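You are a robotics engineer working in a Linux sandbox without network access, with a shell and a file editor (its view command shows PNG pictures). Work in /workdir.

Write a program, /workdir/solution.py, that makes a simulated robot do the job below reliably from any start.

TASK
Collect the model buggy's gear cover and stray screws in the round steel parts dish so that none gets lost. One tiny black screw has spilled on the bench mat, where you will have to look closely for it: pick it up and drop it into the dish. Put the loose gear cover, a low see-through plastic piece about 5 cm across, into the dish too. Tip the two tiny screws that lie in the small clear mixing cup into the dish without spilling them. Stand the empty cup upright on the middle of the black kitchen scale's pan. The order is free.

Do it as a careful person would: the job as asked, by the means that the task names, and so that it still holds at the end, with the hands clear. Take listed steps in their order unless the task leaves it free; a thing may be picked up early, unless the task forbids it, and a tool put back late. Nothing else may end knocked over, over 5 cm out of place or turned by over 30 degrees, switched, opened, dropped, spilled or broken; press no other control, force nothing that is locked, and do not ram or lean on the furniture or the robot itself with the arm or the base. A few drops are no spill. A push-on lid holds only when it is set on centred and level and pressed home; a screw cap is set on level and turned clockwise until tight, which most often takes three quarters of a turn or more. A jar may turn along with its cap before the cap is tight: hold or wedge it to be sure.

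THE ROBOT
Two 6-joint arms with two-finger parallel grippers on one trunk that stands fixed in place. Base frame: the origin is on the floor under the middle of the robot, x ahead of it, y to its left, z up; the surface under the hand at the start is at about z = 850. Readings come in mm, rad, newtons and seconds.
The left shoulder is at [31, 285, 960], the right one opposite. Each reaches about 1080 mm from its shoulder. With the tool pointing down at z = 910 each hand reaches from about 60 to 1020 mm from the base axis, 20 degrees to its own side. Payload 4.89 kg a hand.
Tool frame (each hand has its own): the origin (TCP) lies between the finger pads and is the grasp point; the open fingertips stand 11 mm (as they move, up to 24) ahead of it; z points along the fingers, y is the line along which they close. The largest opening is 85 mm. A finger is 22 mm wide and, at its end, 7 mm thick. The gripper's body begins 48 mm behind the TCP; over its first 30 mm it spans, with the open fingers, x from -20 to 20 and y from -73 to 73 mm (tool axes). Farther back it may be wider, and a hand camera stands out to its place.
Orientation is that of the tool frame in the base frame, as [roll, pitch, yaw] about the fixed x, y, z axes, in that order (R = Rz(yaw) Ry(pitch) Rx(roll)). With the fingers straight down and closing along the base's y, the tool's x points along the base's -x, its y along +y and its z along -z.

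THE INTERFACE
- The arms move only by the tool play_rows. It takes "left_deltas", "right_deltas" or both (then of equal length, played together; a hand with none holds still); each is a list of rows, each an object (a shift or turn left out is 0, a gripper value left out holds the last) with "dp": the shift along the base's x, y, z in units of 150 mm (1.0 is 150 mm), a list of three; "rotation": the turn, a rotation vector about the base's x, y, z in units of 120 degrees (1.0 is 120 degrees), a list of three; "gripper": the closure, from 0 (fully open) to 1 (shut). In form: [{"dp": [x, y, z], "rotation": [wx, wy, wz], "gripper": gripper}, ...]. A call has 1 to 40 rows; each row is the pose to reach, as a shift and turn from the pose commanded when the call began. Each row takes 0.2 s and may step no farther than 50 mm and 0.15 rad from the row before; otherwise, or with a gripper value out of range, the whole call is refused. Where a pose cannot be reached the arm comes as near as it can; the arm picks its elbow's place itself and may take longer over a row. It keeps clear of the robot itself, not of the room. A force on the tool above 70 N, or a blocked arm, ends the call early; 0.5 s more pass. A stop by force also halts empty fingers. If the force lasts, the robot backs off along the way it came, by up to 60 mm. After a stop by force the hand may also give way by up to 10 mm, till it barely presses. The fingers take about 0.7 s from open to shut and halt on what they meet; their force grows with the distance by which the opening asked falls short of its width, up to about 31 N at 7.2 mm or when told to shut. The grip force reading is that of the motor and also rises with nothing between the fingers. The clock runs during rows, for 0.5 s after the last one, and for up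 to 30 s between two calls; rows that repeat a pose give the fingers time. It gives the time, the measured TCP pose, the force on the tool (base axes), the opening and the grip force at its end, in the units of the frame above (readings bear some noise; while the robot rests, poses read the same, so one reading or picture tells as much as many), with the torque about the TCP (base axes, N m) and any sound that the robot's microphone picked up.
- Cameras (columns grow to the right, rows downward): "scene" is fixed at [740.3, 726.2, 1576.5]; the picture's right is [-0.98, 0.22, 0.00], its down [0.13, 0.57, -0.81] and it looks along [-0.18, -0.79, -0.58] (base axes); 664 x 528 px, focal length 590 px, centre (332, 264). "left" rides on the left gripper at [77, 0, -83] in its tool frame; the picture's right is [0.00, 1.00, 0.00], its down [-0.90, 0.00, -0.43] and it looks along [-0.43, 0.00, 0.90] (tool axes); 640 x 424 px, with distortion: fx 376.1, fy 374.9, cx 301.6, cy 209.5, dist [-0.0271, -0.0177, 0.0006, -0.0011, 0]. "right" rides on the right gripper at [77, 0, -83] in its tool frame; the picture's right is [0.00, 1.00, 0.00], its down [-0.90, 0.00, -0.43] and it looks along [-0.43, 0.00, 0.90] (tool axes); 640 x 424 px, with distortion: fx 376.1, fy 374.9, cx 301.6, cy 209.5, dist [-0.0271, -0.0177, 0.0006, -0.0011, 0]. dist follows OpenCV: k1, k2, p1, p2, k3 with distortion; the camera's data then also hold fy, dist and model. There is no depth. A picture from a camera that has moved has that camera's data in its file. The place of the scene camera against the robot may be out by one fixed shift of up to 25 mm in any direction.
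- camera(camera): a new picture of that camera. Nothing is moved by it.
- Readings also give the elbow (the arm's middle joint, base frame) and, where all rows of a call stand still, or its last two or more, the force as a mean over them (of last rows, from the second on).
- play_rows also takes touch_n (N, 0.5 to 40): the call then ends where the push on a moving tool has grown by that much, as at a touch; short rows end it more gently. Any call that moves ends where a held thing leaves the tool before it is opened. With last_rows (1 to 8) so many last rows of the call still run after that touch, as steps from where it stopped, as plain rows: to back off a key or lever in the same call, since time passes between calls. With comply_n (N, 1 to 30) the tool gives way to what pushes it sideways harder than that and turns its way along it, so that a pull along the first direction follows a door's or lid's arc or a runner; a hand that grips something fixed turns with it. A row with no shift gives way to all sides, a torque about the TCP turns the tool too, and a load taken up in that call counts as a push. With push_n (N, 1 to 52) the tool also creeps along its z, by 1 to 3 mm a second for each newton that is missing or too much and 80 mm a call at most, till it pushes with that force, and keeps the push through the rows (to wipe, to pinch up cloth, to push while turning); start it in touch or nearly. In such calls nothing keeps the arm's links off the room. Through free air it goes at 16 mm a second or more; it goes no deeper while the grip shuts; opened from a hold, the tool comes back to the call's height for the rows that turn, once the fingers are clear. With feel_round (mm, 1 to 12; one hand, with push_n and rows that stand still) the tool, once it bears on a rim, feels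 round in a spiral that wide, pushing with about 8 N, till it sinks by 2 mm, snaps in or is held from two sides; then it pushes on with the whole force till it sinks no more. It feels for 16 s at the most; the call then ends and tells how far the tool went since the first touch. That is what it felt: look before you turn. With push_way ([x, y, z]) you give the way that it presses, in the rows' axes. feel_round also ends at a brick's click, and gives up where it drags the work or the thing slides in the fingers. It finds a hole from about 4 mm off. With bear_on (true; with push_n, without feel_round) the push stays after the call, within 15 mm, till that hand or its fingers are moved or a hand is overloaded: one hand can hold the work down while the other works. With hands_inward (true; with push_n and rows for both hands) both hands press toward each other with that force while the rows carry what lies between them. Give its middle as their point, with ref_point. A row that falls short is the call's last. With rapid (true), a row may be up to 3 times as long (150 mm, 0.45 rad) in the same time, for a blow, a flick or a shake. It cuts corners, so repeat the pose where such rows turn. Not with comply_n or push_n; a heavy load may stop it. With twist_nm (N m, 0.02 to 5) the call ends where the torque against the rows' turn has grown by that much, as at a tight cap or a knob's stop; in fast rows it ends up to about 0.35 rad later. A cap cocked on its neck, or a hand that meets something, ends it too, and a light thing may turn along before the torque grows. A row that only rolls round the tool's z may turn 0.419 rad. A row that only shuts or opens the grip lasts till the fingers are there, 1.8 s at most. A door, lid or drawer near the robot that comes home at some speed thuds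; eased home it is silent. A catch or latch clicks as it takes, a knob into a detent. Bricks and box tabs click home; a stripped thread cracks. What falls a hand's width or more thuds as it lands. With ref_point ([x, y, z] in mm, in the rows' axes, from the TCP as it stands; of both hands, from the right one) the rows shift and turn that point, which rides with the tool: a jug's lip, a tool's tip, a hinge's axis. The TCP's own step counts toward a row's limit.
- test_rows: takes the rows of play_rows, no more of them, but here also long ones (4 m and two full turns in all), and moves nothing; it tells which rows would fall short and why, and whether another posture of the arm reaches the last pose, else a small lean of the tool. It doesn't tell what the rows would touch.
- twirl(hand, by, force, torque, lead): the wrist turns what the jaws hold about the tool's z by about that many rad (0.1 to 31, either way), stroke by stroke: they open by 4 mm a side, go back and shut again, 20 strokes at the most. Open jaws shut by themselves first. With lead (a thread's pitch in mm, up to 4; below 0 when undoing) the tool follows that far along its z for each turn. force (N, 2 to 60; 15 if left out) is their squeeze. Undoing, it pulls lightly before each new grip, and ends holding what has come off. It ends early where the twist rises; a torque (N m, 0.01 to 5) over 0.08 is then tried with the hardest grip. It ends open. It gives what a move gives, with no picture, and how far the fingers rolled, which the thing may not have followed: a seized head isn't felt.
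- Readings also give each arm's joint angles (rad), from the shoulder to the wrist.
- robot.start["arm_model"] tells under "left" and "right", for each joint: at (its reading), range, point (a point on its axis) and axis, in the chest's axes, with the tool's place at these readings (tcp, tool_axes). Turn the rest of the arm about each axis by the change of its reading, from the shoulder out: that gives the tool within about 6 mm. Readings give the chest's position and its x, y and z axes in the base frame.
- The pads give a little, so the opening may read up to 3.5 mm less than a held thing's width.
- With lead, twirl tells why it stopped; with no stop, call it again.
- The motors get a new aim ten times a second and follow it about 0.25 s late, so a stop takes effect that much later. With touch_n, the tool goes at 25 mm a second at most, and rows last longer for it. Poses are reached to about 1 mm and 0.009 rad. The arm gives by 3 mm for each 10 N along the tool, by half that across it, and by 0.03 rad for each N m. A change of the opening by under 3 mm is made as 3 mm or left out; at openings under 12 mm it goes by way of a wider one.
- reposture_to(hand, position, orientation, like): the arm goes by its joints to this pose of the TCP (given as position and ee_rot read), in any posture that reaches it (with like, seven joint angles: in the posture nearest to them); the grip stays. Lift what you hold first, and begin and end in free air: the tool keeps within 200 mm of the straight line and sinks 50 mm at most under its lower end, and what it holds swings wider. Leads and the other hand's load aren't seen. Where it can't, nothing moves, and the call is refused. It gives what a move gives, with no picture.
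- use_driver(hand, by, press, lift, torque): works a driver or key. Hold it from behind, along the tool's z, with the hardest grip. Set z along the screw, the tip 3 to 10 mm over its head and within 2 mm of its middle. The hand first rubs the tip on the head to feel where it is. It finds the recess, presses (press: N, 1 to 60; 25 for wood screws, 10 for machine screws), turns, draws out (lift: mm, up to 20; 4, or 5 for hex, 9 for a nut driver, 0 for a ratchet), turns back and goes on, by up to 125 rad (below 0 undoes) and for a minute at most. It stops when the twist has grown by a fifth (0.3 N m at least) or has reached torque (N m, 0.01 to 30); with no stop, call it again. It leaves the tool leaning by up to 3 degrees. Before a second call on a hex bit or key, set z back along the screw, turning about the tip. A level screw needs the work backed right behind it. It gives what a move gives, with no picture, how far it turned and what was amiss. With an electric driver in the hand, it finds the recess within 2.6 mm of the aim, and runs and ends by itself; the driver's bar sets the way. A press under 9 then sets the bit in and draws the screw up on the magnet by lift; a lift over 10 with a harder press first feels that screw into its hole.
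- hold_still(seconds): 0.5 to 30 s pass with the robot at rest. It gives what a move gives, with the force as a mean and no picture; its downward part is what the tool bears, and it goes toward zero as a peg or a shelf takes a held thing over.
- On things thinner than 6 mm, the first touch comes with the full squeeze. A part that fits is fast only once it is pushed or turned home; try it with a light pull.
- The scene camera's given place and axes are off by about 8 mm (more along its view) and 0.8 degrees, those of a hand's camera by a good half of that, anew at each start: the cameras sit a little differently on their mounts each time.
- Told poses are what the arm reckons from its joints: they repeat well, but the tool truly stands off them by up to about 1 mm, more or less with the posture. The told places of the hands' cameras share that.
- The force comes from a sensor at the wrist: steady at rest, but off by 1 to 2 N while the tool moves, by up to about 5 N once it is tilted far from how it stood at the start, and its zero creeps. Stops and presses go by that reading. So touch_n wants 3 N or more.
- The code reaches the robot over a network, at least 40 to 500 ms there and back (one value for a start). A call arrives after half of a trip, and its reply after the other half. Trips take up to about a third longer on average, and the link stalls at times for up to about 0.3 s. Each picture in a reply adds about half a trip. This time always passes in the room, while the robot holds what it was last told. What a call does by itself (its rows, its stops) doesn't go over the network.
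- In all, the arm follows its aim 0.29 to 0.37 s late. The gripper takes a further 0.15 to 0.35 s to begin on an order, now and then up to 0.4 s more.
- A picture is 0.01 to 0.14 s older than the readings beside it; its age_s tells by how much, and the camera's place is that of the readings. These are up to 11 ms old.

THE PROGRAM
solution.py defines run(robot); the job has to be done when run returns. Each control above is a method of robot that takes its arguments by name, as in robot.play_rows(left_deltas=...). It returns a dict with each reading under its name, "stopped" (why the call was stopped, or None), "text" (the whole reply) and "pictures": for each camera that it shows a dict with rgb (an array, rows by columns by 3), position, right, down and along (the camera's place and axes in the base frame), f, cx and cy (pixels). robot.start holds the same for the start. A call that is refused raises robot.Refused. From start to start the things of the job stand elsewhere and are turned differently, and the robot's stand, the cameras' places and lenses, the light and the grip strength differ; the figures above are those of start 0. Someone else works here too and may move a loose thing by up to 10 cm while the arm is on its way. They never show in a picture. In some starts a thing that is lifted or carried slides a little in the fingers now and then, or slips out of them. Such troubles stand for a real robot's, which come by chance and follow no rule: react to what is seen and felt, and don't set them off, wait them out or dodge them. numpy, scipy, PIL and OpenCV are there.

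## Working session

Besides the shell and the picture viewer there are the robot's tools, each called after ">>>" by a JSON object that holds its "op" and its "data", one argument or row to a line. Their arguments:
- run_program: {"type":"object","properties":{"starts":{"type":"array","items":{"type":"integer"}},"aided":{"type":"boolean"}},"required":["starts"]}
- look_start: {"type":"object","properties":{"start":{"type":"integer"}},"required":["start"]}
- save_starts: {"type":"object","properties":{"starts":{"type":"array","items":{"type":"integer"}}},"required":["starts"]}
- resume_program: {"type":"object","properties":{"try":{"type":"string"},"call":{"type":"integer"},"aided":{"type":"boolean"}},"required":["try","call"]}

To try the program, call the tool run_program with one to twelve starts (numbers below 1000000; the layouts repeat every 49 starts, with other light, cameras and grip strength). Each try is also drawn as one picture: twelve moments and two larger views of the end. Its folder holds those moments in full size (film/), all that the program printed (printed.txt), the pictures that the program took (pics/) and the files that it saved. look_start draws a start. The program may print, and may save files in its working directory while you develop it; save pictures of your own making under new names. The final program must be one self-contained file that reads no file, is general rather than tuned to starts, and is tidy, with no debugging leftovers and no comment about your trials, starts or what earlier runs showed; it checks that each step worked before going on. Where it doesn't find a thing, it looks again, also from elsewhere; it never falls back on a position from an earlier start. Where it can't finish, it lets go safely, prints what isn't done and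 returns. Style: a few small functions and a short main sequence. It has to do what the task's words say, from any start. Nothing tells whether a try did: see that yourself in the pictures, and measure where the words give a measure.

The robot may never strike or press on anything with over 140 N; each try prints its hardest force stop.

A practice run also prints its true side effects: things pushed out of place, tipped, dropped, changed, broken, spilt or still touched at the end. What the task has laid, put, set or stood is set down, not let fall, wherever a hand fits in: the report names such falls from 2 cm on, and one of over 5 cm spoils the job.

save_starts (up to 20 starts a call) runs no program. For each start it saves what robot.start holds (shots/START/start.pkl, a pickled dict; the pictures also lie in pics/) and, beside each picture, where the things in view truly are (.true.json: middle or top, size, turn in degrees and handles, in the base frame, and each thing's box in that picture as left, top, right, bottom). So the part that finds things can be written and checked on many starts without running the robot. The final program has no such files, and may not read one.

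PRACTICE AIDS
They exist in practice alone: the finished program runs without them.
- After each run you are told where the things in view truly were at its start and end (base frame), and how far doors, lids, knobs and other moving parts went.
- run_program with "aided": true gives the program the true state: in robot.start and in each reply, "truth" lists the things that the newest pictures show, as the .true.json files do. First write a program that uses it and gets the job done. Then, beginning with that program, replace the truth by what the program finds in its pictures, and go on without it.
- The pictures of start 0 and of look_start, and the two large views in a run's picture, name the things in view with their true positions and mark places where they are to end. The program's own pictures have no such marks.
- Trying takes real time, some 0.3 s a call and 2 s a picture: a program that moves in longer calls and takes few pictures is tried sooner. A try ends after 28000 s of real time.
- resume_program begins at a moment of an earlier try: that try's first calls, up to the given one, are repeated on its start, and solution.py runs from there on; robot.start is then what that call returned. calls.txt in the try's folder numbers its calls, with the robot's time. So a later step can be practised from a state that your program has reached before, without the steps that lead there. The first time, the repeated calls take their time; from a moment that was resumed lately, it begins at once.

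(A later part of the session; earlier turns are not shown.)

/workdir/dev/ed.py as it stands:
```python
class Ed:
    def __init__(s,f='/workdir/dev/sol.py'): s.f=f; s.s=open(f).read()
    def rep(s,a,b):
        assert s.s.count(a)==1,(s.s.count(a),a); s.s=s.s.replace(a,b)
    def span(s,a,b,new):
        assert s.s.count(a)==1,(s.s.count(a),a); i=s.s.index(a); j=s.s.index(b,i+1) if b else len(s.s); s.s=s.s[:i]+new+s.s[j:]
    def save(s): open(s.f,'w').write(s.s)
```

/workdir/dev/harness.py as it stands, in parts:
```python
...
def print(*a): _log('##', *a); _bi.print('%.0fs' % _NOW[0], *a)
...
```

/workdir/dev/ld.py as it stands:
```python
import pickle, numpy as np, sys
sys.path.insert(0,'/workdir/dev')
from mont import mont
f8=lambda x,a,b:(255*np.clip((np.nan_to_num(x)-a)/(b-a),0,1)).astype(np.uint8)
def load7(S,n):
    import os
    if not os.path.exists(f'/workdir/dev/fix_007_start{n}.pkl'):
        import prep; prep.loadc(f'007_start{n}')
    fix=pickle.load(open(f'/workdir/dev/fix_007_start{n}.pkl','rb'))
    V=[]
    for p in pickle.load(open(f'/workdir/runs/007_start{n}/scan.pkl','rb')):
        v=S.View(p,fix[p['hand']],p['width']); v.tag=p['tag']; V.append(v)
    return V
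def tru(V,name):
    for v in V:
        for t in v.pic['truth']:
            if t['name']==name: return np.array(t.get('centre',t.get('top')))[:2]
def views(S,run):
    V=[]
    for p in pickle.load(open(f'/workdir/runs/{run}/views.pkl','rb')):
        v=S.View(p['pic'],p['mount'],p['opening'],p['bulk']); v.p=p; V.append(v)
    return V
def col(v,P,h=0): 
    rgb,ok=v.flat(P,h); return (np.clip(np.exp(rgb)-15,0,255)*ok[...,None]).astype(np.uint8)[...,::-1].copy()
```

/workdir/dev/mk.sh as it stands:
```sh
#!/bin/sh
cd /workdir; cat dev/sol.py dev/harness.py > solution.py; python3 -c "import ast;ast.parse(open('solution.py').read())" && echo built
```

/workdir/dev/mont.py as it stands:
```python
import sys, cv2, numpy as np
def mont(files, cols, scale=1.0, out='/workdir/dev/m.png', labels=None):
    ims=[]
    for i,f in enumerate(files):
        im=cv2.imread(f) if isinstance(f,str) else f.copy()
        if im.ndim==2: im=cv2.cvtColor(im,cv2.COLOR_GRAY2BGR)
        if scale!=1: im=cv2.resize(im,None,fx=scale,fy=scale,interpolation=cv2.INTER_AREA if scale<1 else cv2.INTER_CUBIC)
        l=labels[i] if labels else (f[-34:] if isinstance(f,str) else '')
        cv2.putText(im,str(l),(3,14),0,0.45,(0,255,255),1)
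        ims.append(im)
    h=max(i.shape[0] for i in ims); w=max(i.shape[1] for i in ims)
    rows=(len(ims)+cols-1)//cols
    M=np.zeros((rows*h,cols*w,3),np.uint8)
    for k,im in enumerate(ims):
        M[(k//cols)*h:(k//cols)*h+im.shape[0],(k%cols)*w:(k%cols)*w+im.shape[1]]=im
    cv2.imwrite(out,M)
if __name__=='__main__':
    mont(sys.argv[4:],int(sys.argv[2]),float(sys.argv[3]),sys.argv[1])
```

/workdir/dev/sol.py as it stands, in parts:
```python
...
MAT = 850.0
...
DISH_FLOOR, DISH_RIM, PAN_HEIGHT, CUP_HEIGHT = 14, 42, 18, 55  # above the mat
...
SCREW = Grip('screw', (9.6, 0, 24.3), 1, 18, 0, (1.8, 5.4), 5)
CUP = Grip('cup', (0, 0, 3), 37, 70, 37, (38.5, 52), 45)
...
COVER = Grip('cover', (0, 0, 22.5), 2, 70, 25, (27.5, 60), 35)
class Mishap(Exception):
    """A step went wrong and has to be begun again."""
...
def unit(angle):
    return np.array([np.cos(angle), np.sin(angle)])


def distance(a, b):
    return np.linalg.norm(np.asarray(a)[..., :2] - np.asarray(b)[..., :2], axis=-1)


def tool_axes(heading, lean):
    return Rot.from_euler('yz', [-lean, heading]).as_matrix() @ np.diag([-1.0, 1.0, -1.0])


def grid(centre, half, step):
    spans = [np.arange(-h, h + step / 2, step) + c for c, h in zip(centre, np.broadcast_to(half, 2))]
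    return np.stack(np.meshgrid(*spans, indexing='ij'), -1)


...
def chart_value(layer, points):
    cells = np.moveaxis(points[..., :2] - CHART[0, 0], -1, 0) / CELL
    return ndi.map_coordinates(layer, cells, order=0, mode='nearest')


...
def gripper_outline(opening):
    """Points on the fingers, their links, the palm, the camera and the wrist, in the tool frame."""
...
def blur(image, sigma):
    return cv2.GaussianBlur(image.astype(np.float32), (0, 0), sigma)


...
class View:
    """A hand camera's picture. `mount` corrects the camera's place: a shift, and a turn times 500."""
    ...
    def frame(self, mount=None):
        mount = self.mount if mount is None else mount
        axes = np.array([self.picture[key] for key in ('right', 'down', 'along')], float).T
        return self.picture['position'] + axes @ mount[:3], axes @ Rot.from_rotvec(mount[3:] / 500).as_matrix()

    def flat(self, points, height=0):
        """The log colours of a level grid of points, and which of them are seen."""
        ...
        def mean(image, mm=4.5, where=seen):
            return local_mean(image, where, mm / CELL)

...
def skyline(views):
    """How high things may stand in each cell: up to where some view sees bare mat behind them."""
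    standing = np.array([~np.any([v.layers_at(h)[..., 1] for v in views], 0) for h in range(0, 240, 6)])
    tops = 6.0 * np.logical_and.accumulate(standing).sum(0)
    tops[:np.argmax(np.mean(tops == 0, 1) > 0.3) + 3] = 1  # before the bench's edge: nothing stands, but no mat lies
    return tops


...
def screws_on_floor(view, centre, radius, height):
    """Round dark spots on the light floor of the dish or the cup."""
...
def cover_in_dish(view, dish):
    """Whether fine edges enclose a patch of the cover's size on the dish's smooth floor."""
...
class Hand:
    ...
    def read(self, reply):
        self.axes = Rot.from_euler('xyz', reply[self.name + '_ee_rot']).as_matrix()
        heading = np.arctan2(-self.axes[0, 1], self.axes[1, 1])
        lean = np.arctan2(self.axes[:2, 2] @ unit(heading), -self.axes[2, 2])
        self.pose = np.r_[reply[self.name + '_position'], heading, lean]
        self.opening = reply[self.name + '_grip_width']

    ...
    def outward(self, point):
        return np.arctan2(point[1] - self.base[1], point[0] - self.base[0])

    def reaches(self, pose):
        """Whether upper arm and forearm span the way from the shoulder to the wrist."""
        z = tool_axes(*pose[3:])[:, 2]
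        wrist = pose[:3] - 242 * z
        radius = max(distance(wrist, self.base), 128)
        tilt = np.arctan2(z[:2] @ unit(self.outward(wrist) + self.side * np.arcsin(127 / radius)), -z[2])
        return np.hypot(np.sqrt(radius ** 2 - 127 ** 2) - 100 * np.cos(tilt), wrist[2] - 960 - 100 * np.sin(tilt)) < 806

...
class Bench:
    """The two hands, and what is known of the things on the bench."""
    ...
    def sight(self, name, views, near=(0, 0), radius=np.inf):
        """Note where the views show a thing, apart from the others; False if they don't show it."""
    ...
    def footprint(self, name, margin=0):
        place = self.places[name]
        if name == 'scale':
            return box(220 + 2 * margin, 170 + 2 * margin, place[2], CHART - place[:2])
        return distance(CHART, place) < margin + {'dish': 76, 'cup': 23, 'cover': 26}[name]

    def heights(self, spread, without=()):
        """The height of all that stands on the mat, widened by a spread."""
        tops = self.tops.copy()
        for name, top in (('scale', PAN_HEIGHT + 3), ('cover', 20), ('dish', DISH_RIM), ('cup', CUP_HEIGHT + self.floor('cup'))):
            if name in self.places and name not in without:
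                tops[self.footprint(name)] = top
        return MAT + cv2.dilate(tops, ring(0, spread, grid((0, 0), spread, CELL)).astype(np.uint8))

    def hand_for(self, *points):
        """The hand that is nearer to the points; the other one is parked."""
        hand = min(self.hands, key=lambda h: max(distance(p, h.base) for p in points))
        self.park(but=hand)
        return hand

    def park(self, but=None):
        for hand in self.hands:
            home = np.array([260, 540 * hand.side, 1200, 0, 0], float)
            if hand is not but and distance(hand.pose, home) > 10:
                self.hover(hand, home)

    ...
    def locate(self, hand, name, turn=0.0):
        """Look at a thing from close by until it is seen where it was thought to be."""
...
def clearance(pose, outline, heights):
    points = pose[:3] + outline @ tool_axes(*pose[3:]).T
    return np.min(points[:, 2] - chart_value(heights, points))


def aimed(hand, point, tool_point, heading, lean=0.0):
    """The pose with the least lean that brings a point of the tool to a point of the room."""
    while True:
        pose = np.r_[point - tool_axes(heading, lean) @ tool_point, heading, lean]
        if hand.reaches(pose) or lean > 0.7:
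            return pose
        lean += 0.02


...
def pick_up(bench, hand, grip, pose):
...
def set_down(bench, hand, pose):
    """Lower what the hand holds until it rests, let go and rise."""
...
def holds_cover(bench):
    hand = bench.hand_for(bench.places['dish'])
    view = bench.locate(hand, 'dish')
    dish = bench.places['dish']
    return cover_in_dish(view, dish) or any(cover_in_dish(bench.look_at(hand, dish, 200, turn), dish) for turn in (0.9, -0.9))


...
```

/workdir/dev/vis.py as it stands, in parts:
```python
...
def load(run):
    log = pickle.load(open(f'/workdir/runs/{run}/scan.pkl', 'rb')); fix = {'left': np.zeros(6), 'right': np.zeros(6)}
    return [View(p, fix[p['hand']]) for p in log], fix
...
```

View /workdir/dev/m.png

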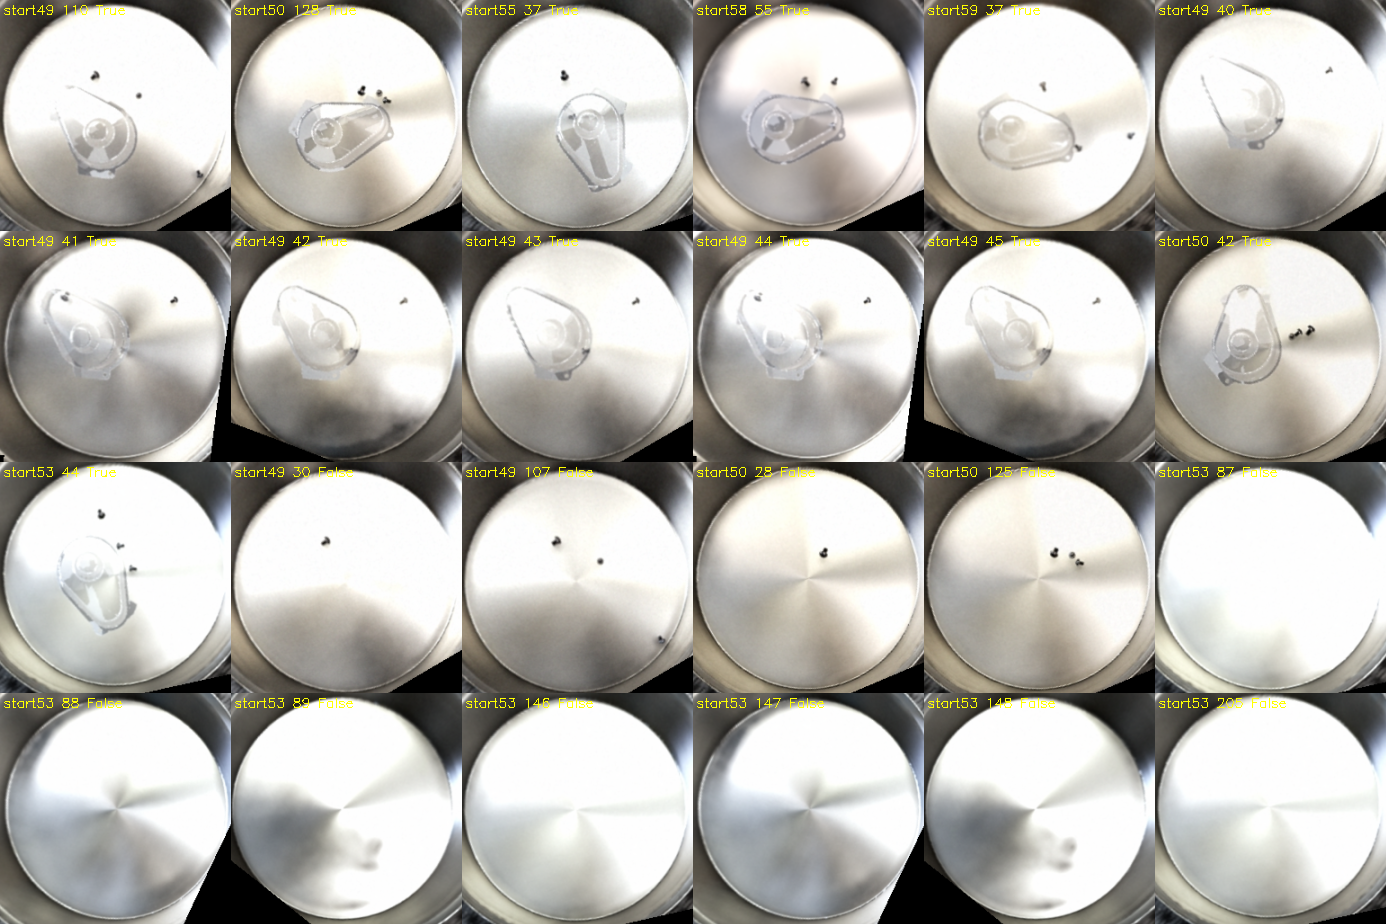

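```bash
cd /workdir/dev; cat > t23.py <<'E'
import sol as S, numpy as np, cv2, pickle
from scipy import ndimage as ndi
D=pickle.load(open('dishviews.pkl','rb'))
for run,i,p,dish,inside,t in sorted(D,key=lambda d:not d[4]):
    v=S.View(p['pic'],p['mount'],p['opening'],p['bulk'])
    P=S.grid(dish,64,0.5); grey=v.flat(P,18)[0].mean(2)
    fine=S.blur(np.abs(S.blur(grey,1)-S.blur(grey,2)),1); fl=S.distance(P,dish)<52
    out=[]
    for th in (0.004,0.006,0.008,0.012): out.append(((fine>th)&fl).sum()/4)
    sp=S.screws_on_floor(v,dish,64,16)
    print(run[4:],i,inside,out,'noise %.4f'%np.median(fine[fl]),'%.4f'%np.percentile(fine[fl],70),len(sp), 'p93 %.4f'%np.percentile(fine[fl],93))
E
python3 t23.py
```

```text
start49 110 True [np.float64(1989.0), np.float64(1594.25), np.float64(1422.25), np.float64(1183.5)] noise 0.0014 0.0029 3 p93 0.0234
start50 128 True [np.float64(2209.25), np.float64(1938.5), np.float64(1768.0), np.float64(1469.0)] noise 0.0017 0.0031 3 p93 0.0295
start55 37 True [np.float64(2228.75), np.float64(1735.5), np.float64(1506.5), np.float64(1241.25)] noise 0.0020 0.0034 1 p93 0.0233
start58 55 True [np.float64(2158.25), np.float64(1848.75), np.float64(1667.25), np.float64(1346.5)] noise 0.0012 0.0028 2 p93 0.0254
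start59 37 True [np.float64(1806.75), np.float64(1535.25), np.float64(1305.5), np.float64(933.0)] noise 0.0012 0.0022 3 p93 0.0171
start49 40 True [np.float64(1721.0), np.float64(1199.25), np.float64(975.0), np.float64(677.75)] noise 0.0017 0.0029 2 p93 0.0134
start49 41 True [np.float64(2373.25), np.float64(1559.25), np.float64(1197.25), np.float64(718.0)] noise 0.0025 0.0038 2 p93 0.0137
start49 42 True [np.float64(2513.25), np.float64(1658.0), np.float64(1208.25), np.float64(750.5)] noise 0.0022 0.0039 2 p93 0.0144
start49 43 True [np.float64(1972.0), np.float64(1359.25), np.float64(1119.25), np.float64(833.25)] noise 0.0021 0.0032 2 p93 0.0157
start49 44 True [np.float64(1998.75), np.float64(1340.25), np.float64(1038.0), np.float64(645.5)] noise 0.0021 0.0033 2 p93 0.0128
start49 45 True [np.float64(2547.0), np.float64(1647.5), np.float64(1196.25), np.float64(752.5)] noise 0.0022 0.0040 2 p93 0.0145
start50 42 True [np.float64(2183.75), np.float64(1853.5), np.float64(1672.75), np.float64(1350.0)] noise 0.0021 0.0033 3 p93 0.0253
start53 44 True [np.float64(1680.5), np.float64(1442.5), np.float64(1261.25), np.float64(933.5)] noise 0.0008 0.0018 3 p93 0.0180
start49 30 False [np.float64(455.5), np.float64(127.0), np.float64(81.0), np.float64(68.25)] noise 0.0011 0.0019 1 p93 0.0037
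start49 107 False [np.float64(689.75), np.float64(247.25), np.float64(166.0), np.float64(128.25)] noise 0.0016 0.0023 3 p93 0.0042
start50 28 False [np.float64(597.25), np.float64(280.75), np.float64(190.75), np.float64(129.25)] noise 0.0016 0.0022 1 p93 0.0040
start50 125 False [np.float64(674.75), np.float64(368.75), np.float64(293.0), np.float64(221.0)] noise 0.0018 0.0023 3 p93 0.0042
start53 87 False [np.float64(5.0), np.float64(0.25), np.float64(0.0), np.float64(0.0)] noise 0.0005 0.0007 0 p93 0.0014
start53 88 False [np.float64(857.25), np.float64(479.0), np.float64(329.75), np.float64(186.75)] noise 0.0012 0.0019 0 p93 0.0052
start53 89 False [np.float64(895.75), np.float64(444.75), np.float64(279.25), np.float64(147.25)] noise 0.0008 0.0019 0 p93 0.0051
start53 146 False [np.float64(207.25), np.float64(87.5), np.float64(38.25), np.float64(10.0)] noise 0.0007 0.0011 0 p93 0.0025
start53 147 False [np.float64(820.0), np.float64(459.0), np.float64(333.0), np.float64(190.75)] noise 0.0013 0.0020 0 p93 0.0049
start53 148 False [np.float64(978.75), np.float64(507.25), np.float64(299.75), np.float64(148.0)] noise 0.0009 0.0020 0 p93 0.0054
start53 205 False [np.float64(221.75), np.float64(97.25), np.float64(40.0), np.float64(11.0)] noise 0.0007 0.0012 0 p93 0.0026
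start53 206 False [np.float64(816.0), np.float64(429.5), np.float64(300.25), np.float64(181.25)] noise 0.0013 0.0021 0 p93 0.0048
start55 28 False [np.float64(853.5), np.float64(288.25), np.float64(180.0), np.float64(116.5)] noise 0.0017 0.0025 1 p93 0.0045
start55 34 False [np.float64(843.75), np.float64(376.0), np.float64(275.25), np.float64(222.0)] noise 0.0017 0.0024 3 p93 0.0046
start58 28 False [np.float64(555.75), np.float64(304.0), np.float64(218.75), np.float64(142.5)] noise 0.0009 0.0015 1 p93 0.0038
start58 52 False [np.float64(696.25), np.float64(441.5), np.float64(330.75), np.float64(225.75)] noise 0.0007 0.0013 3 p93 0.0046
start59 28 False [np.float64(320.75), np.float64(185.75), np.float64(140.75), np.float64(86.25)] noise 0.0011 0.0016 1 p93 0.0030
start59 34 False [np.float64(385.5), np.float64(265.25), np.float64(207.5), np.float64(154.5)] noise 0.0010 0.0015 3 p93 0.0031
start49 28 False [np.float64(733.25), np.float64(234.0), np.float64(130.25), np.float64(76.5)] noise 0.0015 0.0023 1 p93 0.0043
start49 37 False [np.float64(777.5), np.float64(310.0), np.float64(214.0), np.float64(174.75)] noise 0.0015 0.0023 3 p93 0.0045
start50 30 False [np.float64(563.5), np.float64(269.0), np.float64(189.5), np.float64(128.5)] noise 0.0016 0.0021 1 p93 0.0039
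start50 39 False [np.float64(717.25), np.float64(352.75), np.float64(268.75), np.float64(201.25)] noise 0.0019 0.0025 3 p93 0.0043
start53 28 False [np.float64(378.25), np.float64(210.75), np.float64(153.25), np.float64(93.0)] noise 0.0008 0.0013 1 p93 0.0030
start53 37 False [np.float64(468.75), np.float64(323.0), np.float64(266.5), np.float64(192.0)] noise 0.0008 0.0013 3 p93 0.0034
start57 28 False [np.float64(117.25), np.float64(80.25), np.float64(73.25), np.float64(64.5)] noise 0.0004 0.0008 1 p93 0.0022
start57 37 False [np.float64(229.25), np.float64(178.75), np.float64(165.0), np.float64(146.25)] noise 0.0005 0.0009 2 p93 0.0023
start57 38 False [np.float64(861.0), np.float64(522.5), np.float64(394.5), np.float64(266.5)] noise 0.0010 0.0017 3 p93 0.0053
```

```bash
cd /workdir/dev; cat > e2.py <<'E'
from ed import Ed
e=Ed()
e.span("def cover_in_dish(view, dish):","\n\n# ---------------------------------------------------------------- moving",'''def cover_in_dish(view, dish):
    """Whether the dish's smooth floor shows more fine edges than a few screws can make."""
    points = grid(dish, 64, 0.5)
    grey = view.flat(points, DISH_FLOOR + 4)[0].mean(2)
    edges = blur(np.abs(blur(grey, 1) - blur(grey, 2)), 1) > 0.01
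    return edges[distance(points, dish) < 52].mean() > 0.06
''')
e.span("def grip_pose(bench, hand, grip, place, floor=0, lean=0.0):","def pick_up(",'''def grip_plans(bench, hand, grip, place, floor=0, lean=0.0):
    """The poses in which a hand can hold a thing at a place, each with a cost for want of room, lean and skew."""
    maps = [bench.heights(spread, without=[grip.name]) for spread in (4, 10, 18, 28)]
    for turn in np.radians(range(-90, 91, 10)):
        pose = aimed(hand, np.r_[place[:2], MAT + floor + grip.height], grip.point, hand.outward(place) + turn, lean)
        if grip is COVER:  # leaning pads reach below the top of its low wall only near their corner
            pose[:3] += 11 * np.sin(pose[4]) * np.r_[unit(pose[3]), 1]
        if grip is SCREW:  # leaning pads come down to the mat only near their corner; level ones do all along
            pose[:3] += tool_axes(*pose[3:])[:, 0] * np.clip(0.3 / max(np.sin(pose[4]), 1e-3) - 1.2, 0, grip.point[0])
        room = [clearance(pose, gripper_outline(grip.wide), heights) - 8 * (grip is CUP) for heights in maps]
        skew = 0 if grip.name == 'cup' else abs(np.sin(pose[3] - place[2]))
        if hand.reaches(pose, spare=0):
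            yield -np.minimum(room, 0).sum() + 60 * pose[4] + 4 * abs(turn) + 10 * skew, pose


def grip_pose(bench, hand, grip, place, floor=0, lean=0.0):
    plans = list(grip_plans(bench, hand, grip, place, floor, lean))
    if not plans:
        raise Mishap(f'the {grip.name} is out of reach')
    return min(plans, key=lambda plan: plan[0])[1]


def hand_to_fetch(bench, grip, place):
    """The hand that can best take a thing from a place to the dish; the other one is parked."""
    def cost(hand):
        way = max(distance(point, hand.base) for point in (place, bench.places['dish']))
        return way / 10 + min((plan[0] for plan in grip_plans(bench, hand, grip, place)), default=np.inf)

    hand = min(bench.hands, key=cost)
    bench.park(but=hand)
    return hand


''')
e.rep('''    def reaches(self, pose):
        """Whether upper arm and forearm span the way from the shoulder to the wrist."""''','''    def reaches(self, pose, spare=8):
        """Whether upper arm and forearm span the way from the shoulder to the wrist."""''')
e.rep("100 * np.sin(tilt)) < 806","100 * np.sin(tilt)) < 814 - spare")
e.rep("hand = bench.hand_for(bench.places['cover'], bench.places['dish'])","hand = hand_to_fetch(bench, COVER, bench.places['cover'])")
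e.rep("hand = bench.hand_for(spot, bench.places['dish'])","hand = hand_to_fetch(bench, SCREW, np.r_[spot, 0])")
e.save()
E
grep -n "hand_for" sol.py; grep -n "806" sol.py; python3 - <<'E'
import json,glob
for k in range(20):
    T={}
    for f in glob.glob(f'/workdir/shots/{k}/pics/*.true.json'):
        for t in json.load(open(f))['things']: T.setdefault(t['name'],t)
    g=lambda n:(T[n].get('centre') or T[n].get('top'))[:2] if n in T else None
    print(k,'dish',g('steel parts dish'),'cup',g('mixing cup'),'pan',g('kitchen scale pan'),'cover',g('clear gear cover'),'screw',g('motor screw'))
E
```

```text
513:    def hand_for(self, *points):
663:    hand = bench.hand_for(bench.places['dish'])
698:        hand = bench.hand_for(spot, bench.places['dish'])
772:    hand = bench.hand_for(bench.places['dish'])
803:    hand = bench.hand_for(bench.places['dish'])
812:    hand = bench.hand_for(bench.places['cover'], bench.places['dish'])
19:WEAVE = np.array([[0.0269, 0.0806], [0.0806, -0.0269]])  # the mat's checks, in cycles per mm
404:        return np.hypot(np.sqrt(radius ** 2 - 127 ** 2) - 100 * np.cos(tilt), wrist[2] - 960 - 100 * np.sin(tilt)) < 806
0 dish [593.0, -108.0] cup [410.0, 52.0] pan [508.0, 190.0] cover [957.0, -35.0] screw None
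1 dish [441.0, -257.0] cup [501.0, -21.0] pan [458.0, 290.0] cover [949.0, -1.0] screw None
2 dish [461.0, -41.0] cup [555.0, 84.0] pan [508.0, 240.0] cover [984.0, 34.0] screw None
3 dish [570.0, -195.0] cup [692.0, 32.0] pan [608.0, 240.0] cover [785.0, 60.0] screw None
4 dish [543.0, -310.0] cup [550.0, 5.0] pan [558.0, 190.0] cover [892.0, -145.0] screw None
5 dish [534.0, -238.0] cup [627.0, 11.0] pan [558.0, 190.0] cover [933.0, -147.0] screw None
6 dish [534.0, -260.0] cup [490.0, -33.0] pan [558.0, 140.0] cover [752.0, -207.0] screw None
7 dish [525.0, -194.0] cup [569.0, 6.0] pan [558.0, 190.0] cover [956.0, -9.0] screw None
8 dish [646.0, -195.0] cup [691.0, 35.0] pan [608.0, 190.0] cover [1002.0, 22.0] screw None
9 dish [434.0, -242.0] cup [463.0, 39.0] pan [508.0, 190.0] cover [982.0, 200.0] screw None
10 dish [562.0, -425.0] cup [499.0, -44.0] pan [558.0, 190.0] cover [945.0, -161.0] screw None
11 dish [497.0, -229.0] cup [534.0, -47.0] pan [558.0, 240.0] cover [816.0, 110.0] screw None
12 dish [646.0, -71.0] cup [427.0, 3.0] pan [558.0, 240.0] cover [701.0, 95.0] screw None
13 dish [528.0, -293.0] cup [515.0, -153.0] pan [558.0, 140.0] cover [693.0, -1.0] screw None
14 dish [484.0, -207.0] cup [415.0, -19.0] pan [508.0, 190.0] cover [968.0, -110.0] screw None
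15 dish [427.0, -169.0] cup [468.0, 145.0] pan [458.0, 290.0] cover [951.0, -62.0] screw None
16 dish [459.0, -340.0] cup [398.0, 38.0] pan [508.0, 240.0] cover [904.0, -115.0] screw None
17 dish [565.0, -93.0] cup [555.0, 74.0] pan [558.0, 240.0] cover [980.0, 49.0] screw None
18 dish [474.0, -311.0] cup [449.0, -63.0] pan [558.0, 190.0] cover [989.0, -96.0] screw None
19 dish [454.0, -168.0] cup [460.0, 86.0] pan [508.0, 240.0] cover [699.0, 64.0] screw None
```

```bash
cd /workdir/dev; python3 - <<'E'
s=open('e2.py').read()
i=s.index("e.rep('''    def reaches"); j=s.index('e.rep("hand = bench.hand_for(bench.places[\'cover\']')
s=s[:i]+s[j:]
s=s.replace("hand.reaches(pose, spare=0)","hand.reaches(pose)")
s=s.replace("""    maps = [bench.heights(spread, without=[grip.name]) for spread in (4, 10, 18, 28)]
    for turn in np.radians(range(-90, 91, 10)):
        pose = aimed(hand, np.r_[place[:2], MAT + floor + grip.height], grip.point, hand.outward(place) + turn, lean)
""","""    maps = [bench.heights(spread, without=[grip.name]) for spread in (4, 10, 18, 28)]
    point = np.r_[place[:2], MAT + floor + grip.height]
    for turn in np.radians(range(-90, 91, 10)):
        pose = aimed(hand, point, grip.point, hand.outward(place) + turn, lean)
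""").replace("pose[:3] += 11 * np.sin(pose[4]) * np.r_[unit(pose[3]), 1]","pose = aimed(hand, point + 12 * np.sin(pose[4]) * np.r_[unit(pose[3]), 1], grip.point, *pose[3:])")
open('e2.py','w').write(s)
E
python3 e2.py
cat > t24.py <<'E'
import sol as S, numpy as np, sys
from ld import *
np.set_printoptions(precision=1,suppress=True,linewidth=200)
class R: start={f'{n}_{k}':v for n in('left','right') for k,v in(('ee_rot',[np.pi,0,np.pi]),('position',[400,0,1200]),('grip_width',85))}
def bench_of(run):
    V=views(S,run)[:24]; b=S.Bench(R); b.surveys.append(V); b.tops=S.skyline(V)
    for n in S.THINGS:
        if b.sight(n,V): b.tops[b.footprint(n,14)]=0
    return b
if __name__=='__main__':
  for run in ('015_start57','015_start49','015_start50','015_start53','010_start58','010_start59'):
    b=bench_of(run); pl=b.places['cover']; print(run,pl,b.places['dish'])
    for h in b.hands:
        P=sorted(S.grip_plans(b,h,S.COVER,pl),key=lambda p:p[0])
        way=max(S.distance(p,h.base) for p in (pl,b.places['dish']))
        print('  ',h.name,round(way),[(round(c),np.degrees(p[3:]).round().tolist()) for c,p in P[:4]])
E
python3 t24.py
```

```text
015_start57 [1002.   22.   -1.] [ 644. -196.    0.]
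   left 1023 [(83, [-23.0, 30.0]), (129, [-33.0, 31.0]), (138, [-13.0, 31.0]), (139, [7.0, 37.0])]
   right 1041 [(77, [35.0, 37.0]), (78, [45.0, 38.0]), (87, [25.0, 36.0]), (106, [15.0, 37.0])]
015_start49 [954. -34.   0.] [ 590. -108.    0.]
   left 1003 [(30, [-27.0, 24.0]), (30, [-17.0, 25.0]), (30, [-7.0, 26.0]), (33, [3.0, 29.0])]
   right 974 [(21, [13.0, 17.0]), (21, [3.0, 18.0]), (22, [23.0, 17.0]), (24, [-7.0, 19.0])]
015_start50 [950.    0.   -0.3] [ 440. -258.    0.]
   left 984 [(25, [-5.0, 21.0]), (29, [5.0, 23.0]), (35, [15.0, 26.0]), (45, [25.0, 33.0])]
   right 984 [(26, [15.0, 19.0]), (26, [5.0, 21.0]), (28, [-5.0, 23.0]), (30, [-15.0, 26.0])]
015_start53 [ 896.  -146.    -0.3] [ 540. -308.    0.]
   left 1010 [(37, [-54.0, 28.0]), (39, [-44.0, 26.0]), (42, [-64.0, 31.0]), (49, [-74.0, 36.0])]
   right 880 [(32, [-72.0, 0.0]), (34, [-32.0, 0.0]), (36, [-62.0, 0.0]), (38, [-42.0, 0.0])]
010_start58 [984. 202.  -1.] [ 434. -244.    0.]
   left 949 [(229, [-13.0, 11.0]), (258, [-33.0, 13.0]), (259, [-23.0, 11.0]), (340, [-3.0, 11.0])]
   right 1114 []
010_start59 [ 944.  -160.     0.3] [ 558. -424.    0.]
   left 1057 []
   right 921 [(68, [-64.0, 36.0]), (134, [-54.0, 15.0]), (170, [36.0, 6.0]), (227, [-44.0, 10.0])]
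```

```bash
cd /workdir/dev; cat > t25.py <<'E'
from t24 import *
import cv2
ims=[];labs=[]
for run in ('015_start57','010_start58','010_start59'):
    b=bench_of(run); pl=b.places['cover']; P=S.grid(pl[:2]-[70,0],170,0.8)
    V=b.surveys[0]; v=min(V,key=lambda v:S.distance(v.frame()[0]+[60,0,0],pl))
    ims.append(col(v,P,10)[::-1,::-1].copy()); labs.append(run)
    H=S.chart_value(b.heights(2),P)-850
    im=cv2.applyColorMap(f8(H,0,120),cv2.COLORMAP_JET)[::-1,::-1,::-1].copy(); ims.append(im); labs.append('tops 0-120')
mont([ims[i] for i in (0,2,4,1,3,5)],3,1,labels=[labs[i] for i in (0,2,4,1,3,5)])
E
python3 t25.py
```

```text
(no output)
```

View /workdir/dev/m.png

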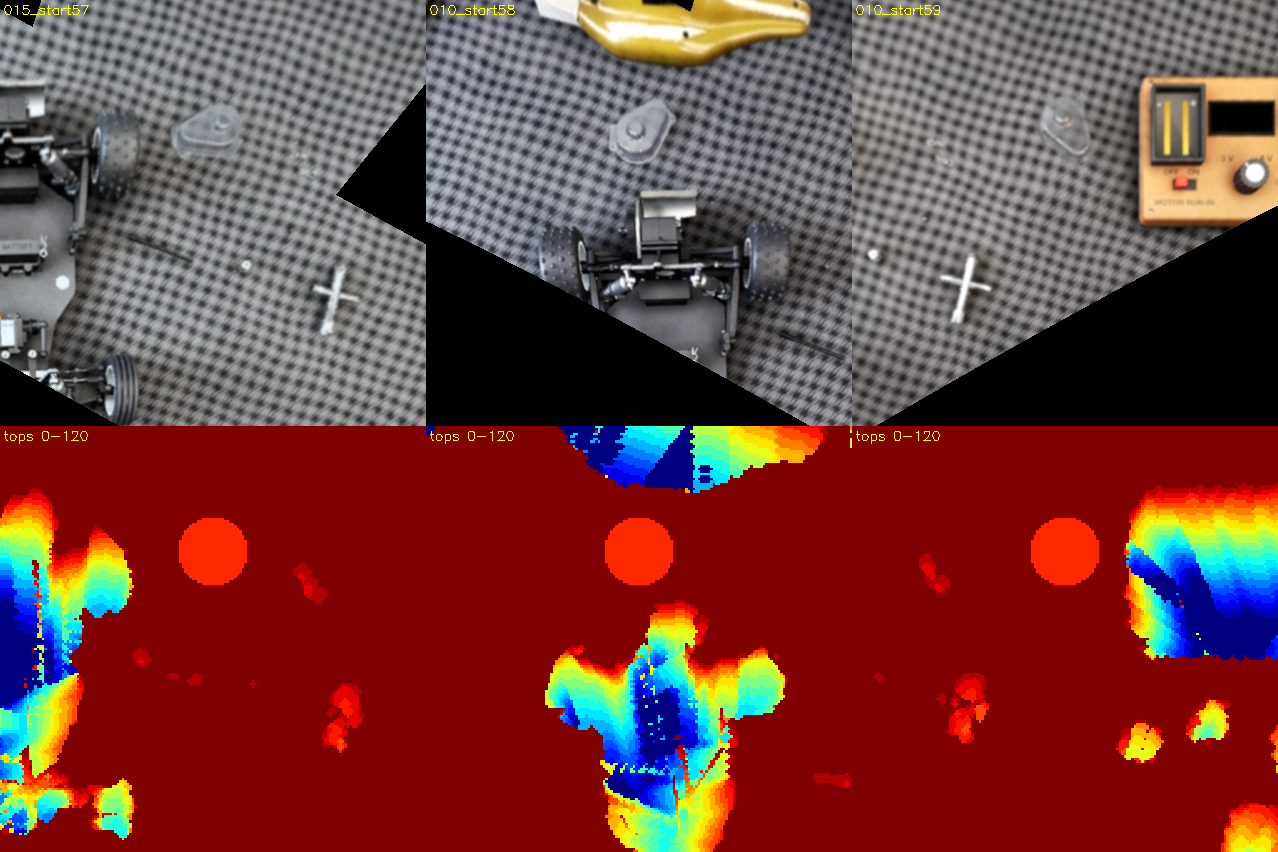

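```bash
cd /workdir/dev; cat > e3.py <<'E'
from ed import Ed
e=Ed()
e.rep("""    maps = [bench.heights(spread, without=[grip.name]) for spread in (4, 10, 18, 28)]
""","""    without = [grip.name, 'dish'] if floor == DISH_FLOOR else [grip.name]
    maps = [bench.heights(spread, without) for spread in (4, 10, 18, 28)]
""")
e.span("    lean = grip_pose(bench, hand, COVER, bench.places['dish'], DISH_RIM)[4]","    if not holds_cover(bench):",'''    lean = grip_pose(bench, hand, COVER, bench.places['dish'], DISH_FLOOR)[4]
    pick_up(bench, hand, COVER, grip_pose(bench, hand, COVER, bench.places['cover'], lean=lean))
    bench.locate(hand, 'dish')
    spots = [bench.places['dish'][:2] + 14 * unit(angle) for angle in np.radians(range(0, 360, 30))]
    spot = max(spots, key=lambda s: min([distance(s, screw) for screw in bench.screws], default=0))
    set_down(bench, hand, grip_pose(bench, hand, COVER, np.r_[spot, hand.outward(spot)], DISH_FLOOR, hand.taken_at[4]))
''')
e.save()
E
python3 e3.py; ./mk.sh
```

```text
built
```

>>> {"op": "run_program", "data": {
  "starts": [57,51,66,67,52],
  "aided": true
}}

```text
start 57: the program ran to its end; ended at 326 s after 159 calls; force stops 0; side effects: none; picture: runs/017_start57/film.png
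truly, at the start (base frame, mm): steel parts dish middle [646.0, -195.0, 871.0], turned -172.0 degrees; clear gear cover middle [1002.0, 22.0, 858.0], turned 53.0 degrees; mixing cup middle [691.0, 35.0, 878.0], turned -95.0 degrees; kitchen scale pan top [608.0, 190.0, 868.0], turned -90.0 degrees; kitchen scale tare button middle [504.0, 135.0, 869.0], slid to -0.0 (shut 0.0, open 2.0); kitchen scale middle [590.0, 190.0, 859.0], turned -90.0 degrees
truly, at the end (base frame, mm): motor screw middle [665.0, -188.0, 867.0], turned -154.0 degrees; steel parts dish middle [646.0, -195.0, 871.0], turned -172.0 degrees; clear gear cover middle [639.0, -186.0, 873.0], turned -9.0 degrees; mixing cup middle [610.0, 193.0, 896.0], turned -81.0 degrees; cover screw middle [649.0, -204.0, 865.0], turned 81.0 degrees; cover screw middle [650.0, -239.0, 865.0], turned 5.0 degrees; kitchen scale pan top [608.0, 190.0, 868.0], turned -90.0 degrees
truly, parts that move: kitchen scale tare button slides from 0 (shut) to 2 (open) mm: -0 at the start, -0 to -0 on the way, -0 at the end; steering knuckle turns from -25 (shut) to 25 (open) degrees: -0 at the start, -0 to -0 on the way, -0 at the end; servo tester switch slides from 0 (shut) to 8 (open) mm: 0 at the start, 0 to 0 on the way, 0 at the end; servo tester knob turns from -70 (shut) to 70 (open) degrees: -0 at the start, -0 to -0 on the way, -0 at the end; front suspension arm turns from -2 (shut) to 11 (open) degrees: -0.1 at the start, -0.1 to -0.1 on the way, -0.1 at the end; tie rod slides from -7 (shut) to 7 (open) mm: -0 at the start, -0 to -0 on the way, -0 at the end; steering bellcrank turns from -25 (shut) to 25 (open) degrees: -0 at the start, -0 to -0 on the way, -0 at the end; front suspension arm turns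 from -2 (shut) to 11 (open) degrees: -0.1 at the start, -0.1 to -0.1 on the way, -0.1 at the end
245s collect_cover: the cover slipped out of the fingers
254s collect_cover: the cover is out of reach
end 326s 42 pics

start 51: the program ran to its end; ended at 1239 s after 762 calls; force stops 0; side effects: none; picture: runs/017_start51/film.png
truly, at the start (base frame, mm): steel parts dish middle [461.0, -41.0, 871.0], turned 178.0 degrees; clear gear cover middle [984.0, 34.0, 858.0], turned 101.0 degrees; mixing cup middle [555.0, 84.0, 878.0], turned 45.0 degrees; kitchen scale pan top [508.0, 240.0, 868.0], turned -90.0 degrees; kitchen scale middle [490.0, 240.0, 859.0], turned -90.0 degrees; kitchen scale tare button middle [404.0, 185.0, 869.0], slid to -0.0 (shut 0.0, open 2.0); ribbed front wheel middle [688.0, 298.0, 877.0], turned -3.0 degrees; steering knuckle middle [688.0, 292.0, 877.0], turned to -0.0 degrees (shut -25.0, open 25.0); front suspension arm middle [686.0, 264.0, 875.0], turned to -0.1 degrees (shut -2.0, open 11.0); tie rod middle [702.0, 269.0, 877.0], slid to -0.0 (shut -7.0, open 7.0); front suspension arm middle [688.0, 187.0, 875.0], turned to -0.1 degrees (shut -2.0, open 11.0); steering rack middle [702.0, 226.0, 870.0], slid to -0.0 (shut -7.0, open 7.0); steering bellcrank middle [714.0, 236.0, 872.0], turned to -0.0 degrees (shut -25.0, open 25.0); steering knuckle middle [690.0, 160.0, 877.0], turned to -0.0 degrees (shut -25.0, open 25.0); tie rod middle [705.0, 182.0, 877.0], slid to -0.0 (shut -7.0, open 7.0); steering bellcrank middle [715.0, 216.0, 872.0], turned to -0.0 degrees (shut -25.0, open 25.0)
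truly, at the end (base frame, mm): motor screw middle [487.0, -65.0, 866.0], turned 43.0 degrees; steel parts dish middle [461.0, -41.0, 871.0], turned 178.0 degrees; clear gear cover middle [448.0, -31.0, 873.0], turned 78.0 degrees; mixing cup middle [430.0, 269.0, 896.0], turned 113.0 degrees; cover screw middle [477.0, -55.0, 865.0], turned -39.0 degrees; cover screw middle [479.0, -59.0, 866.0], turned 88.0 degrees; kitchen scale pan top [508.0, 240.0, 868.0], turned -90.0 degrees
truly, parts that move: kitchen scale tare button slides from 0 (shut) to 2 (open) mm: -0 at the start, -0 to -0 on the way, -0 at the end; steering knuckle turns from -25 (shut) to 25 (open) degrees: -0 at the start, -0 to -0 on the way, -0 at the end; front suspension arm turns from -2 (shut) to 11 (open) degrees: -0.1 at the start, -0.1 to -0.1 on the way, -0.1 at the end; tie rod slides from -7 (shut) to 7 (open) mm: -0 at the start, -0 to -0 on the way, -0 at the end; front suspension arm turns from -2 (shut) to 11 (open) degrees: -0.1 at the start, -0.1 to -0.1 on the way, -0.1 at the end; steering rack slides from -7 (shut) to 7 (open) mm: -0 at the start, -0 to -0 on the way, -0 at the end; steering bellcrank turns from -25 (shut) to 25 (open) degrees: -0 at the start, -0 to -0 on the way, -0 at the end; steering knuckle turns from -25 (shut) to 25 (open) degrees: -0 at the start, -0 to -0 on the way, -0 at the end
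239s empty_cup: the cup is not where it was left
340s empty_cup: the cup is not where it was looked for
443s empty_cup: the cup is not where it was looked for
541s empty_cup: the cup is not where it was looked for
640s empty_cup: the cup is not where it was looked for
745s empty_cup: the cup is not where it was looked for
850s empty_cup: the cup is not where it was looked for
950s empty_cup: the cup is not where it was looked for
1053s empty_cup: the cup is not where it was looked for
1158s empty_cup: the cup is not where it was looked for
1158s Not done: empty_cup.
end 1239s 311 pics

start 66: the program ran to its end; ended at 415 s after 217 calls; force stops 0; side effects: none; picture: runs/017_start66/film.png
truly, at the start (base frame, mm): steel parts dish middle [565.0, -93.0, 871.0], turned -90.0 degrees; clear gear cover middle [980.0, 49.0, 858.0], turned 104.0 degrees; mixing cup middle [555.0, 74.0, 878.0], turned 151.0 degrees; kitchen scale pan top [558.0, 240.0, 868.0], turned -90.0 degrees; kitchen scale tare button middle [454.0, 185.0, 869.0], slid to -0.0 (shut 0.0, open 2.0); kitchen scale middle [540.0, 240.0, 859.0], turned -90.0 degrees; front suspension arm middle [736.0, 264.0, 875.0], turned to -0.1 degrees (shut -2.0, open 11.0); steering knuckle middle [738.0, 292.0, 877.0], turned to -0.0 degrees (shut -25.0, open 25.0); front suspension arm middle [738.0, 187.0, 875.0], turned to -0.1 degrees (shut -2.0, open 11.0); ribbed front wheel middle [738.0, 298.0, 877.0], turned -3.0 degrees; steering knuckle middle [740.0, 160.0, 877.0], turned to -0.0 degrees (shut -25.0, open 25.0); ribbed front wheel middle [740.0, 150.0, 877.0], turned 0.0 degrees; tie rod middle [752.0, 269.0, 877.0], slid to -0.0 (shut -7.0, open 7.0); steering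 rack middle [752.0, 226.0, 870.0], slid to -0.0 (shut -7.0, open 7.0); tie rod middle [755.0, 182.0, 877.0], slid to -0.0 (shut -7.0, open 7.0); steering bellcrank middle [764.0, 236.0, 872.0], turned to -0.0 degrees (shut -25.0, open 25.0)
truly, at the end (base frame, mm): motor screw middle [591.0, -106.0, 866.0], turned 108.0 degrees; steel parts dish middle [565.0, -93.0, 871.0], turned -90.0 degrees; clear gear cover middle [554.0, -85.0, 873.0], turned 80.0 degrees; mixing cup middle [559.0, 238.0, 896.0], turned 159.0 degrees; cover screw middle [577.0, -103.0, 865.0], turned 27.0 degrees; cover screw middle [592.0, -100.0, 865.0], turned 101.0 degrees; kitchen scale pan top [558.0, 240.0, 868.0], turned -90.0 degrees
truly, parts that move: kitchen scale tare button slides from 0 (shut) to 2 (open) mm: -0 at the start, -0 to -0 on the way, -0 at the end; front suspension arm turns from -2 (shut) to 11 (open) degrees: -0.1 at the start, -0.1 to -0.1 on the way, -0.1 at the end; steering knuckle turns from -25 (shut) to 25 (open) degrees: -0 at the start, -0 to -0 on the way, -0 at the end; front suspension arm turns from -2 (shut) to 11 (open) degrees: -0.1 at the start, -0.1 to -0.1 on the way, -0.1 at the end; steering knuckle turns from -25 (shut) to 25 (open) degrees: -0 at the start, -0 to -0 on the way, -0 at the end; tie rod slides from -7 (shut) to 7 (open) mm: -0 at the start, -0 to -0 on the way, -0 at the end; steering rack slides from -7 (shut) to 7 (open) mm: -0 at the start, -0 to -0 on the way, -0 at the end; steering bellcrank turns from -25 (shut) to 25 (open) degrees: -0 at the start, -0 to -0 on the way, -0 at the end
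118s collect_screw: stopped in row 3 (left hand): the held thing left the tool; the commanded pose is now the measured one
127s collect_screw: the spilled screw was not found
end 415s 67 pics

start 67: the program ran to its end; ended at 277 s after 143 calls; force stops 0; side effects: none; picture: runs/017_start67/film.png
truly, at the start (base frame, mm): steel parts dish middle [474.0, -311.0, 871.0], turned 39.0 degrees; clear gear cover middle [989.0, -96.0, 858.0], turned 158.0 degrees; mixing cup middle [449.0, -63.0, 878.0], turned 44.0 degrees; kitchen scale pan top [558.0, 190.0, 868.0], turned -90.0 degrees; kitchen scale tare button middle [454.0, 135.0, 869.0], slid to -0.0 (shut 0.0, open 2.0); kitchen scale middle [540.0, 190.0, 859.0], turned -90.0 degrees; battery pack middle [710.0, -310.0, 858.0], turned -102.0 degrees; battery pack middle [715.0, -380.0, 858.0], turned -10.0 degrees
truly, at the end (base frame, mm): steel parts dish middle [474.0, -311.0, 871.0], turned 39.0 degrees; clear gear cover middle [462.0, -302.0, 874.0], turned 155.0 degrees; mixing cup middle [559.0, 188.0, 896.0], turned 52.0 degrees; kitchen scale pan top [558.0, 190.0, 868.0], turned -90.0 degrees
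truly, parts that move: kitchen scale tare button slides from 0 (shut) to 2 (open) mm: -0 at the start, -0 to -0 on the way, -0 at the end; servo tester switch slides from 0 (shut) to 8 (open) mm: 0 at the start, 0 to 0 on the way, 0 at the end; servo tester knob turns from -70 (shut) to 70 (open) degrees: -0 at the start, -0 to -0 on the way, -0 at the end; front suspension arm turns from -2 (shut) to 11 (open) degrees: -0.1 at the start, -0.1 to -0.1 on the way, -0.1 at the end; tie rod slides from -7 (shut) to 7 (open) mm: -0 at the start, -0 to -0 on the way, -0 at the end; steering bellcrank turns from -25 (shut) to 25 (open) degrees: -0 at the start, -0 to -0 on the way, -0 at the end; steering bellcrank turns from -25 (shut) to 25 (open) degrees: -0 at the start, -0 to -0 on the way, -0 at the end; front suspension arm turns from -2 (shut) to 11 (open) degrees: -0.1 at the start, -0.1 to -0.1 on the way, -0.1 at the end
end 277s 40 pics

start 52: the program ran to its end; ended at 387 s after 193 calls; force stops 0; side effects: none; picture: runs/017_start52/film.png
truly, at the start (base frame, mm): steel parts dish middle [570.0, -195.0, 871.0], turned -74.0 degrees; clear gear cover middle [785.0, 60.0, 858.0], turned -132.0 degrees; mixing cup middle [692.0, 32.0, 878.0], turned 54.0 degrees; kitchen scale pan top [608.0, 240.0, 868.0], turned -90.0 degrees; kitchen scale tare button middle [504.0, 185.0, 869.0], slid to -0.0 (shut 0.0, open 2.0); kitchen scale middle [590.0, 240.0, 859.0], turned -90.0 degrees
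truly, at the end (base frame, mm): motor screw middle [588.0, -214.0, 866.0], turned -56.0 degrees; steel parts dish middle [570.0, -195.0, 871.0], turned -74.0 degrees; clear gear cover middle [574.0, -185.0, 875.0], turned -96.0 degrees; mixing cup middle [607.0, 241.0, 896.0], turned 75.0 degrees; cover screw middle [549.0, -232.0, 865.0], turned 52.0 degrees; cover screw middle [573.0, -205.0, 866.0], turned 115.0 degrees; kitchen scale pan top [608.0, 240.0, 868.0], turned -90.0 degrees
truly, parts that move: kitchen scale tare button slides from 0 (shut) to 2 (open) mm: -0 at the start, -0 to -0 on the way, -0 at the end; steering knuckle turns from -25 (shut) to 25 (open) degrees: -0 at the start, -0 to -0 on the way, -0 at the end; front suspension arm turns from -2 (shut) to 11 (open) degrees: -0.1 at the start, -0.1 to -0.1 on the way, -0.1 at the end; tie rod slides from -7 (shut) to 7 (open) mm: -0 at the start, -0 to -0 on the way, -0 at the end; servo tester switch slides from 0 (shut) to 8 (open) mm: 0 at the start, 0 to 0 on the way, 0 at the end; servo tester knob turns from -70 (shut) to 70 (open) degrees: -0 at the start, -0 to -0 on the way, -0 at the end; steering bellcrank turns from -25 (shut) to 25 (open) degrees: -0 at the start, -0 to -0 on the way, -0 at the end; front suspension arm turns from -2 (shut) to 11 (open) degrees: -0.1 at the start, -0.1 to -0.1 on the way, -0.1 at the end
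123s collect_screw: the fingers have no sound hold of the screw
147s collect_screw: the fingers have no sound hold of the screw
173s collect_screw: the fingers have no sound hold of the screw
end 387s 46 pics
```

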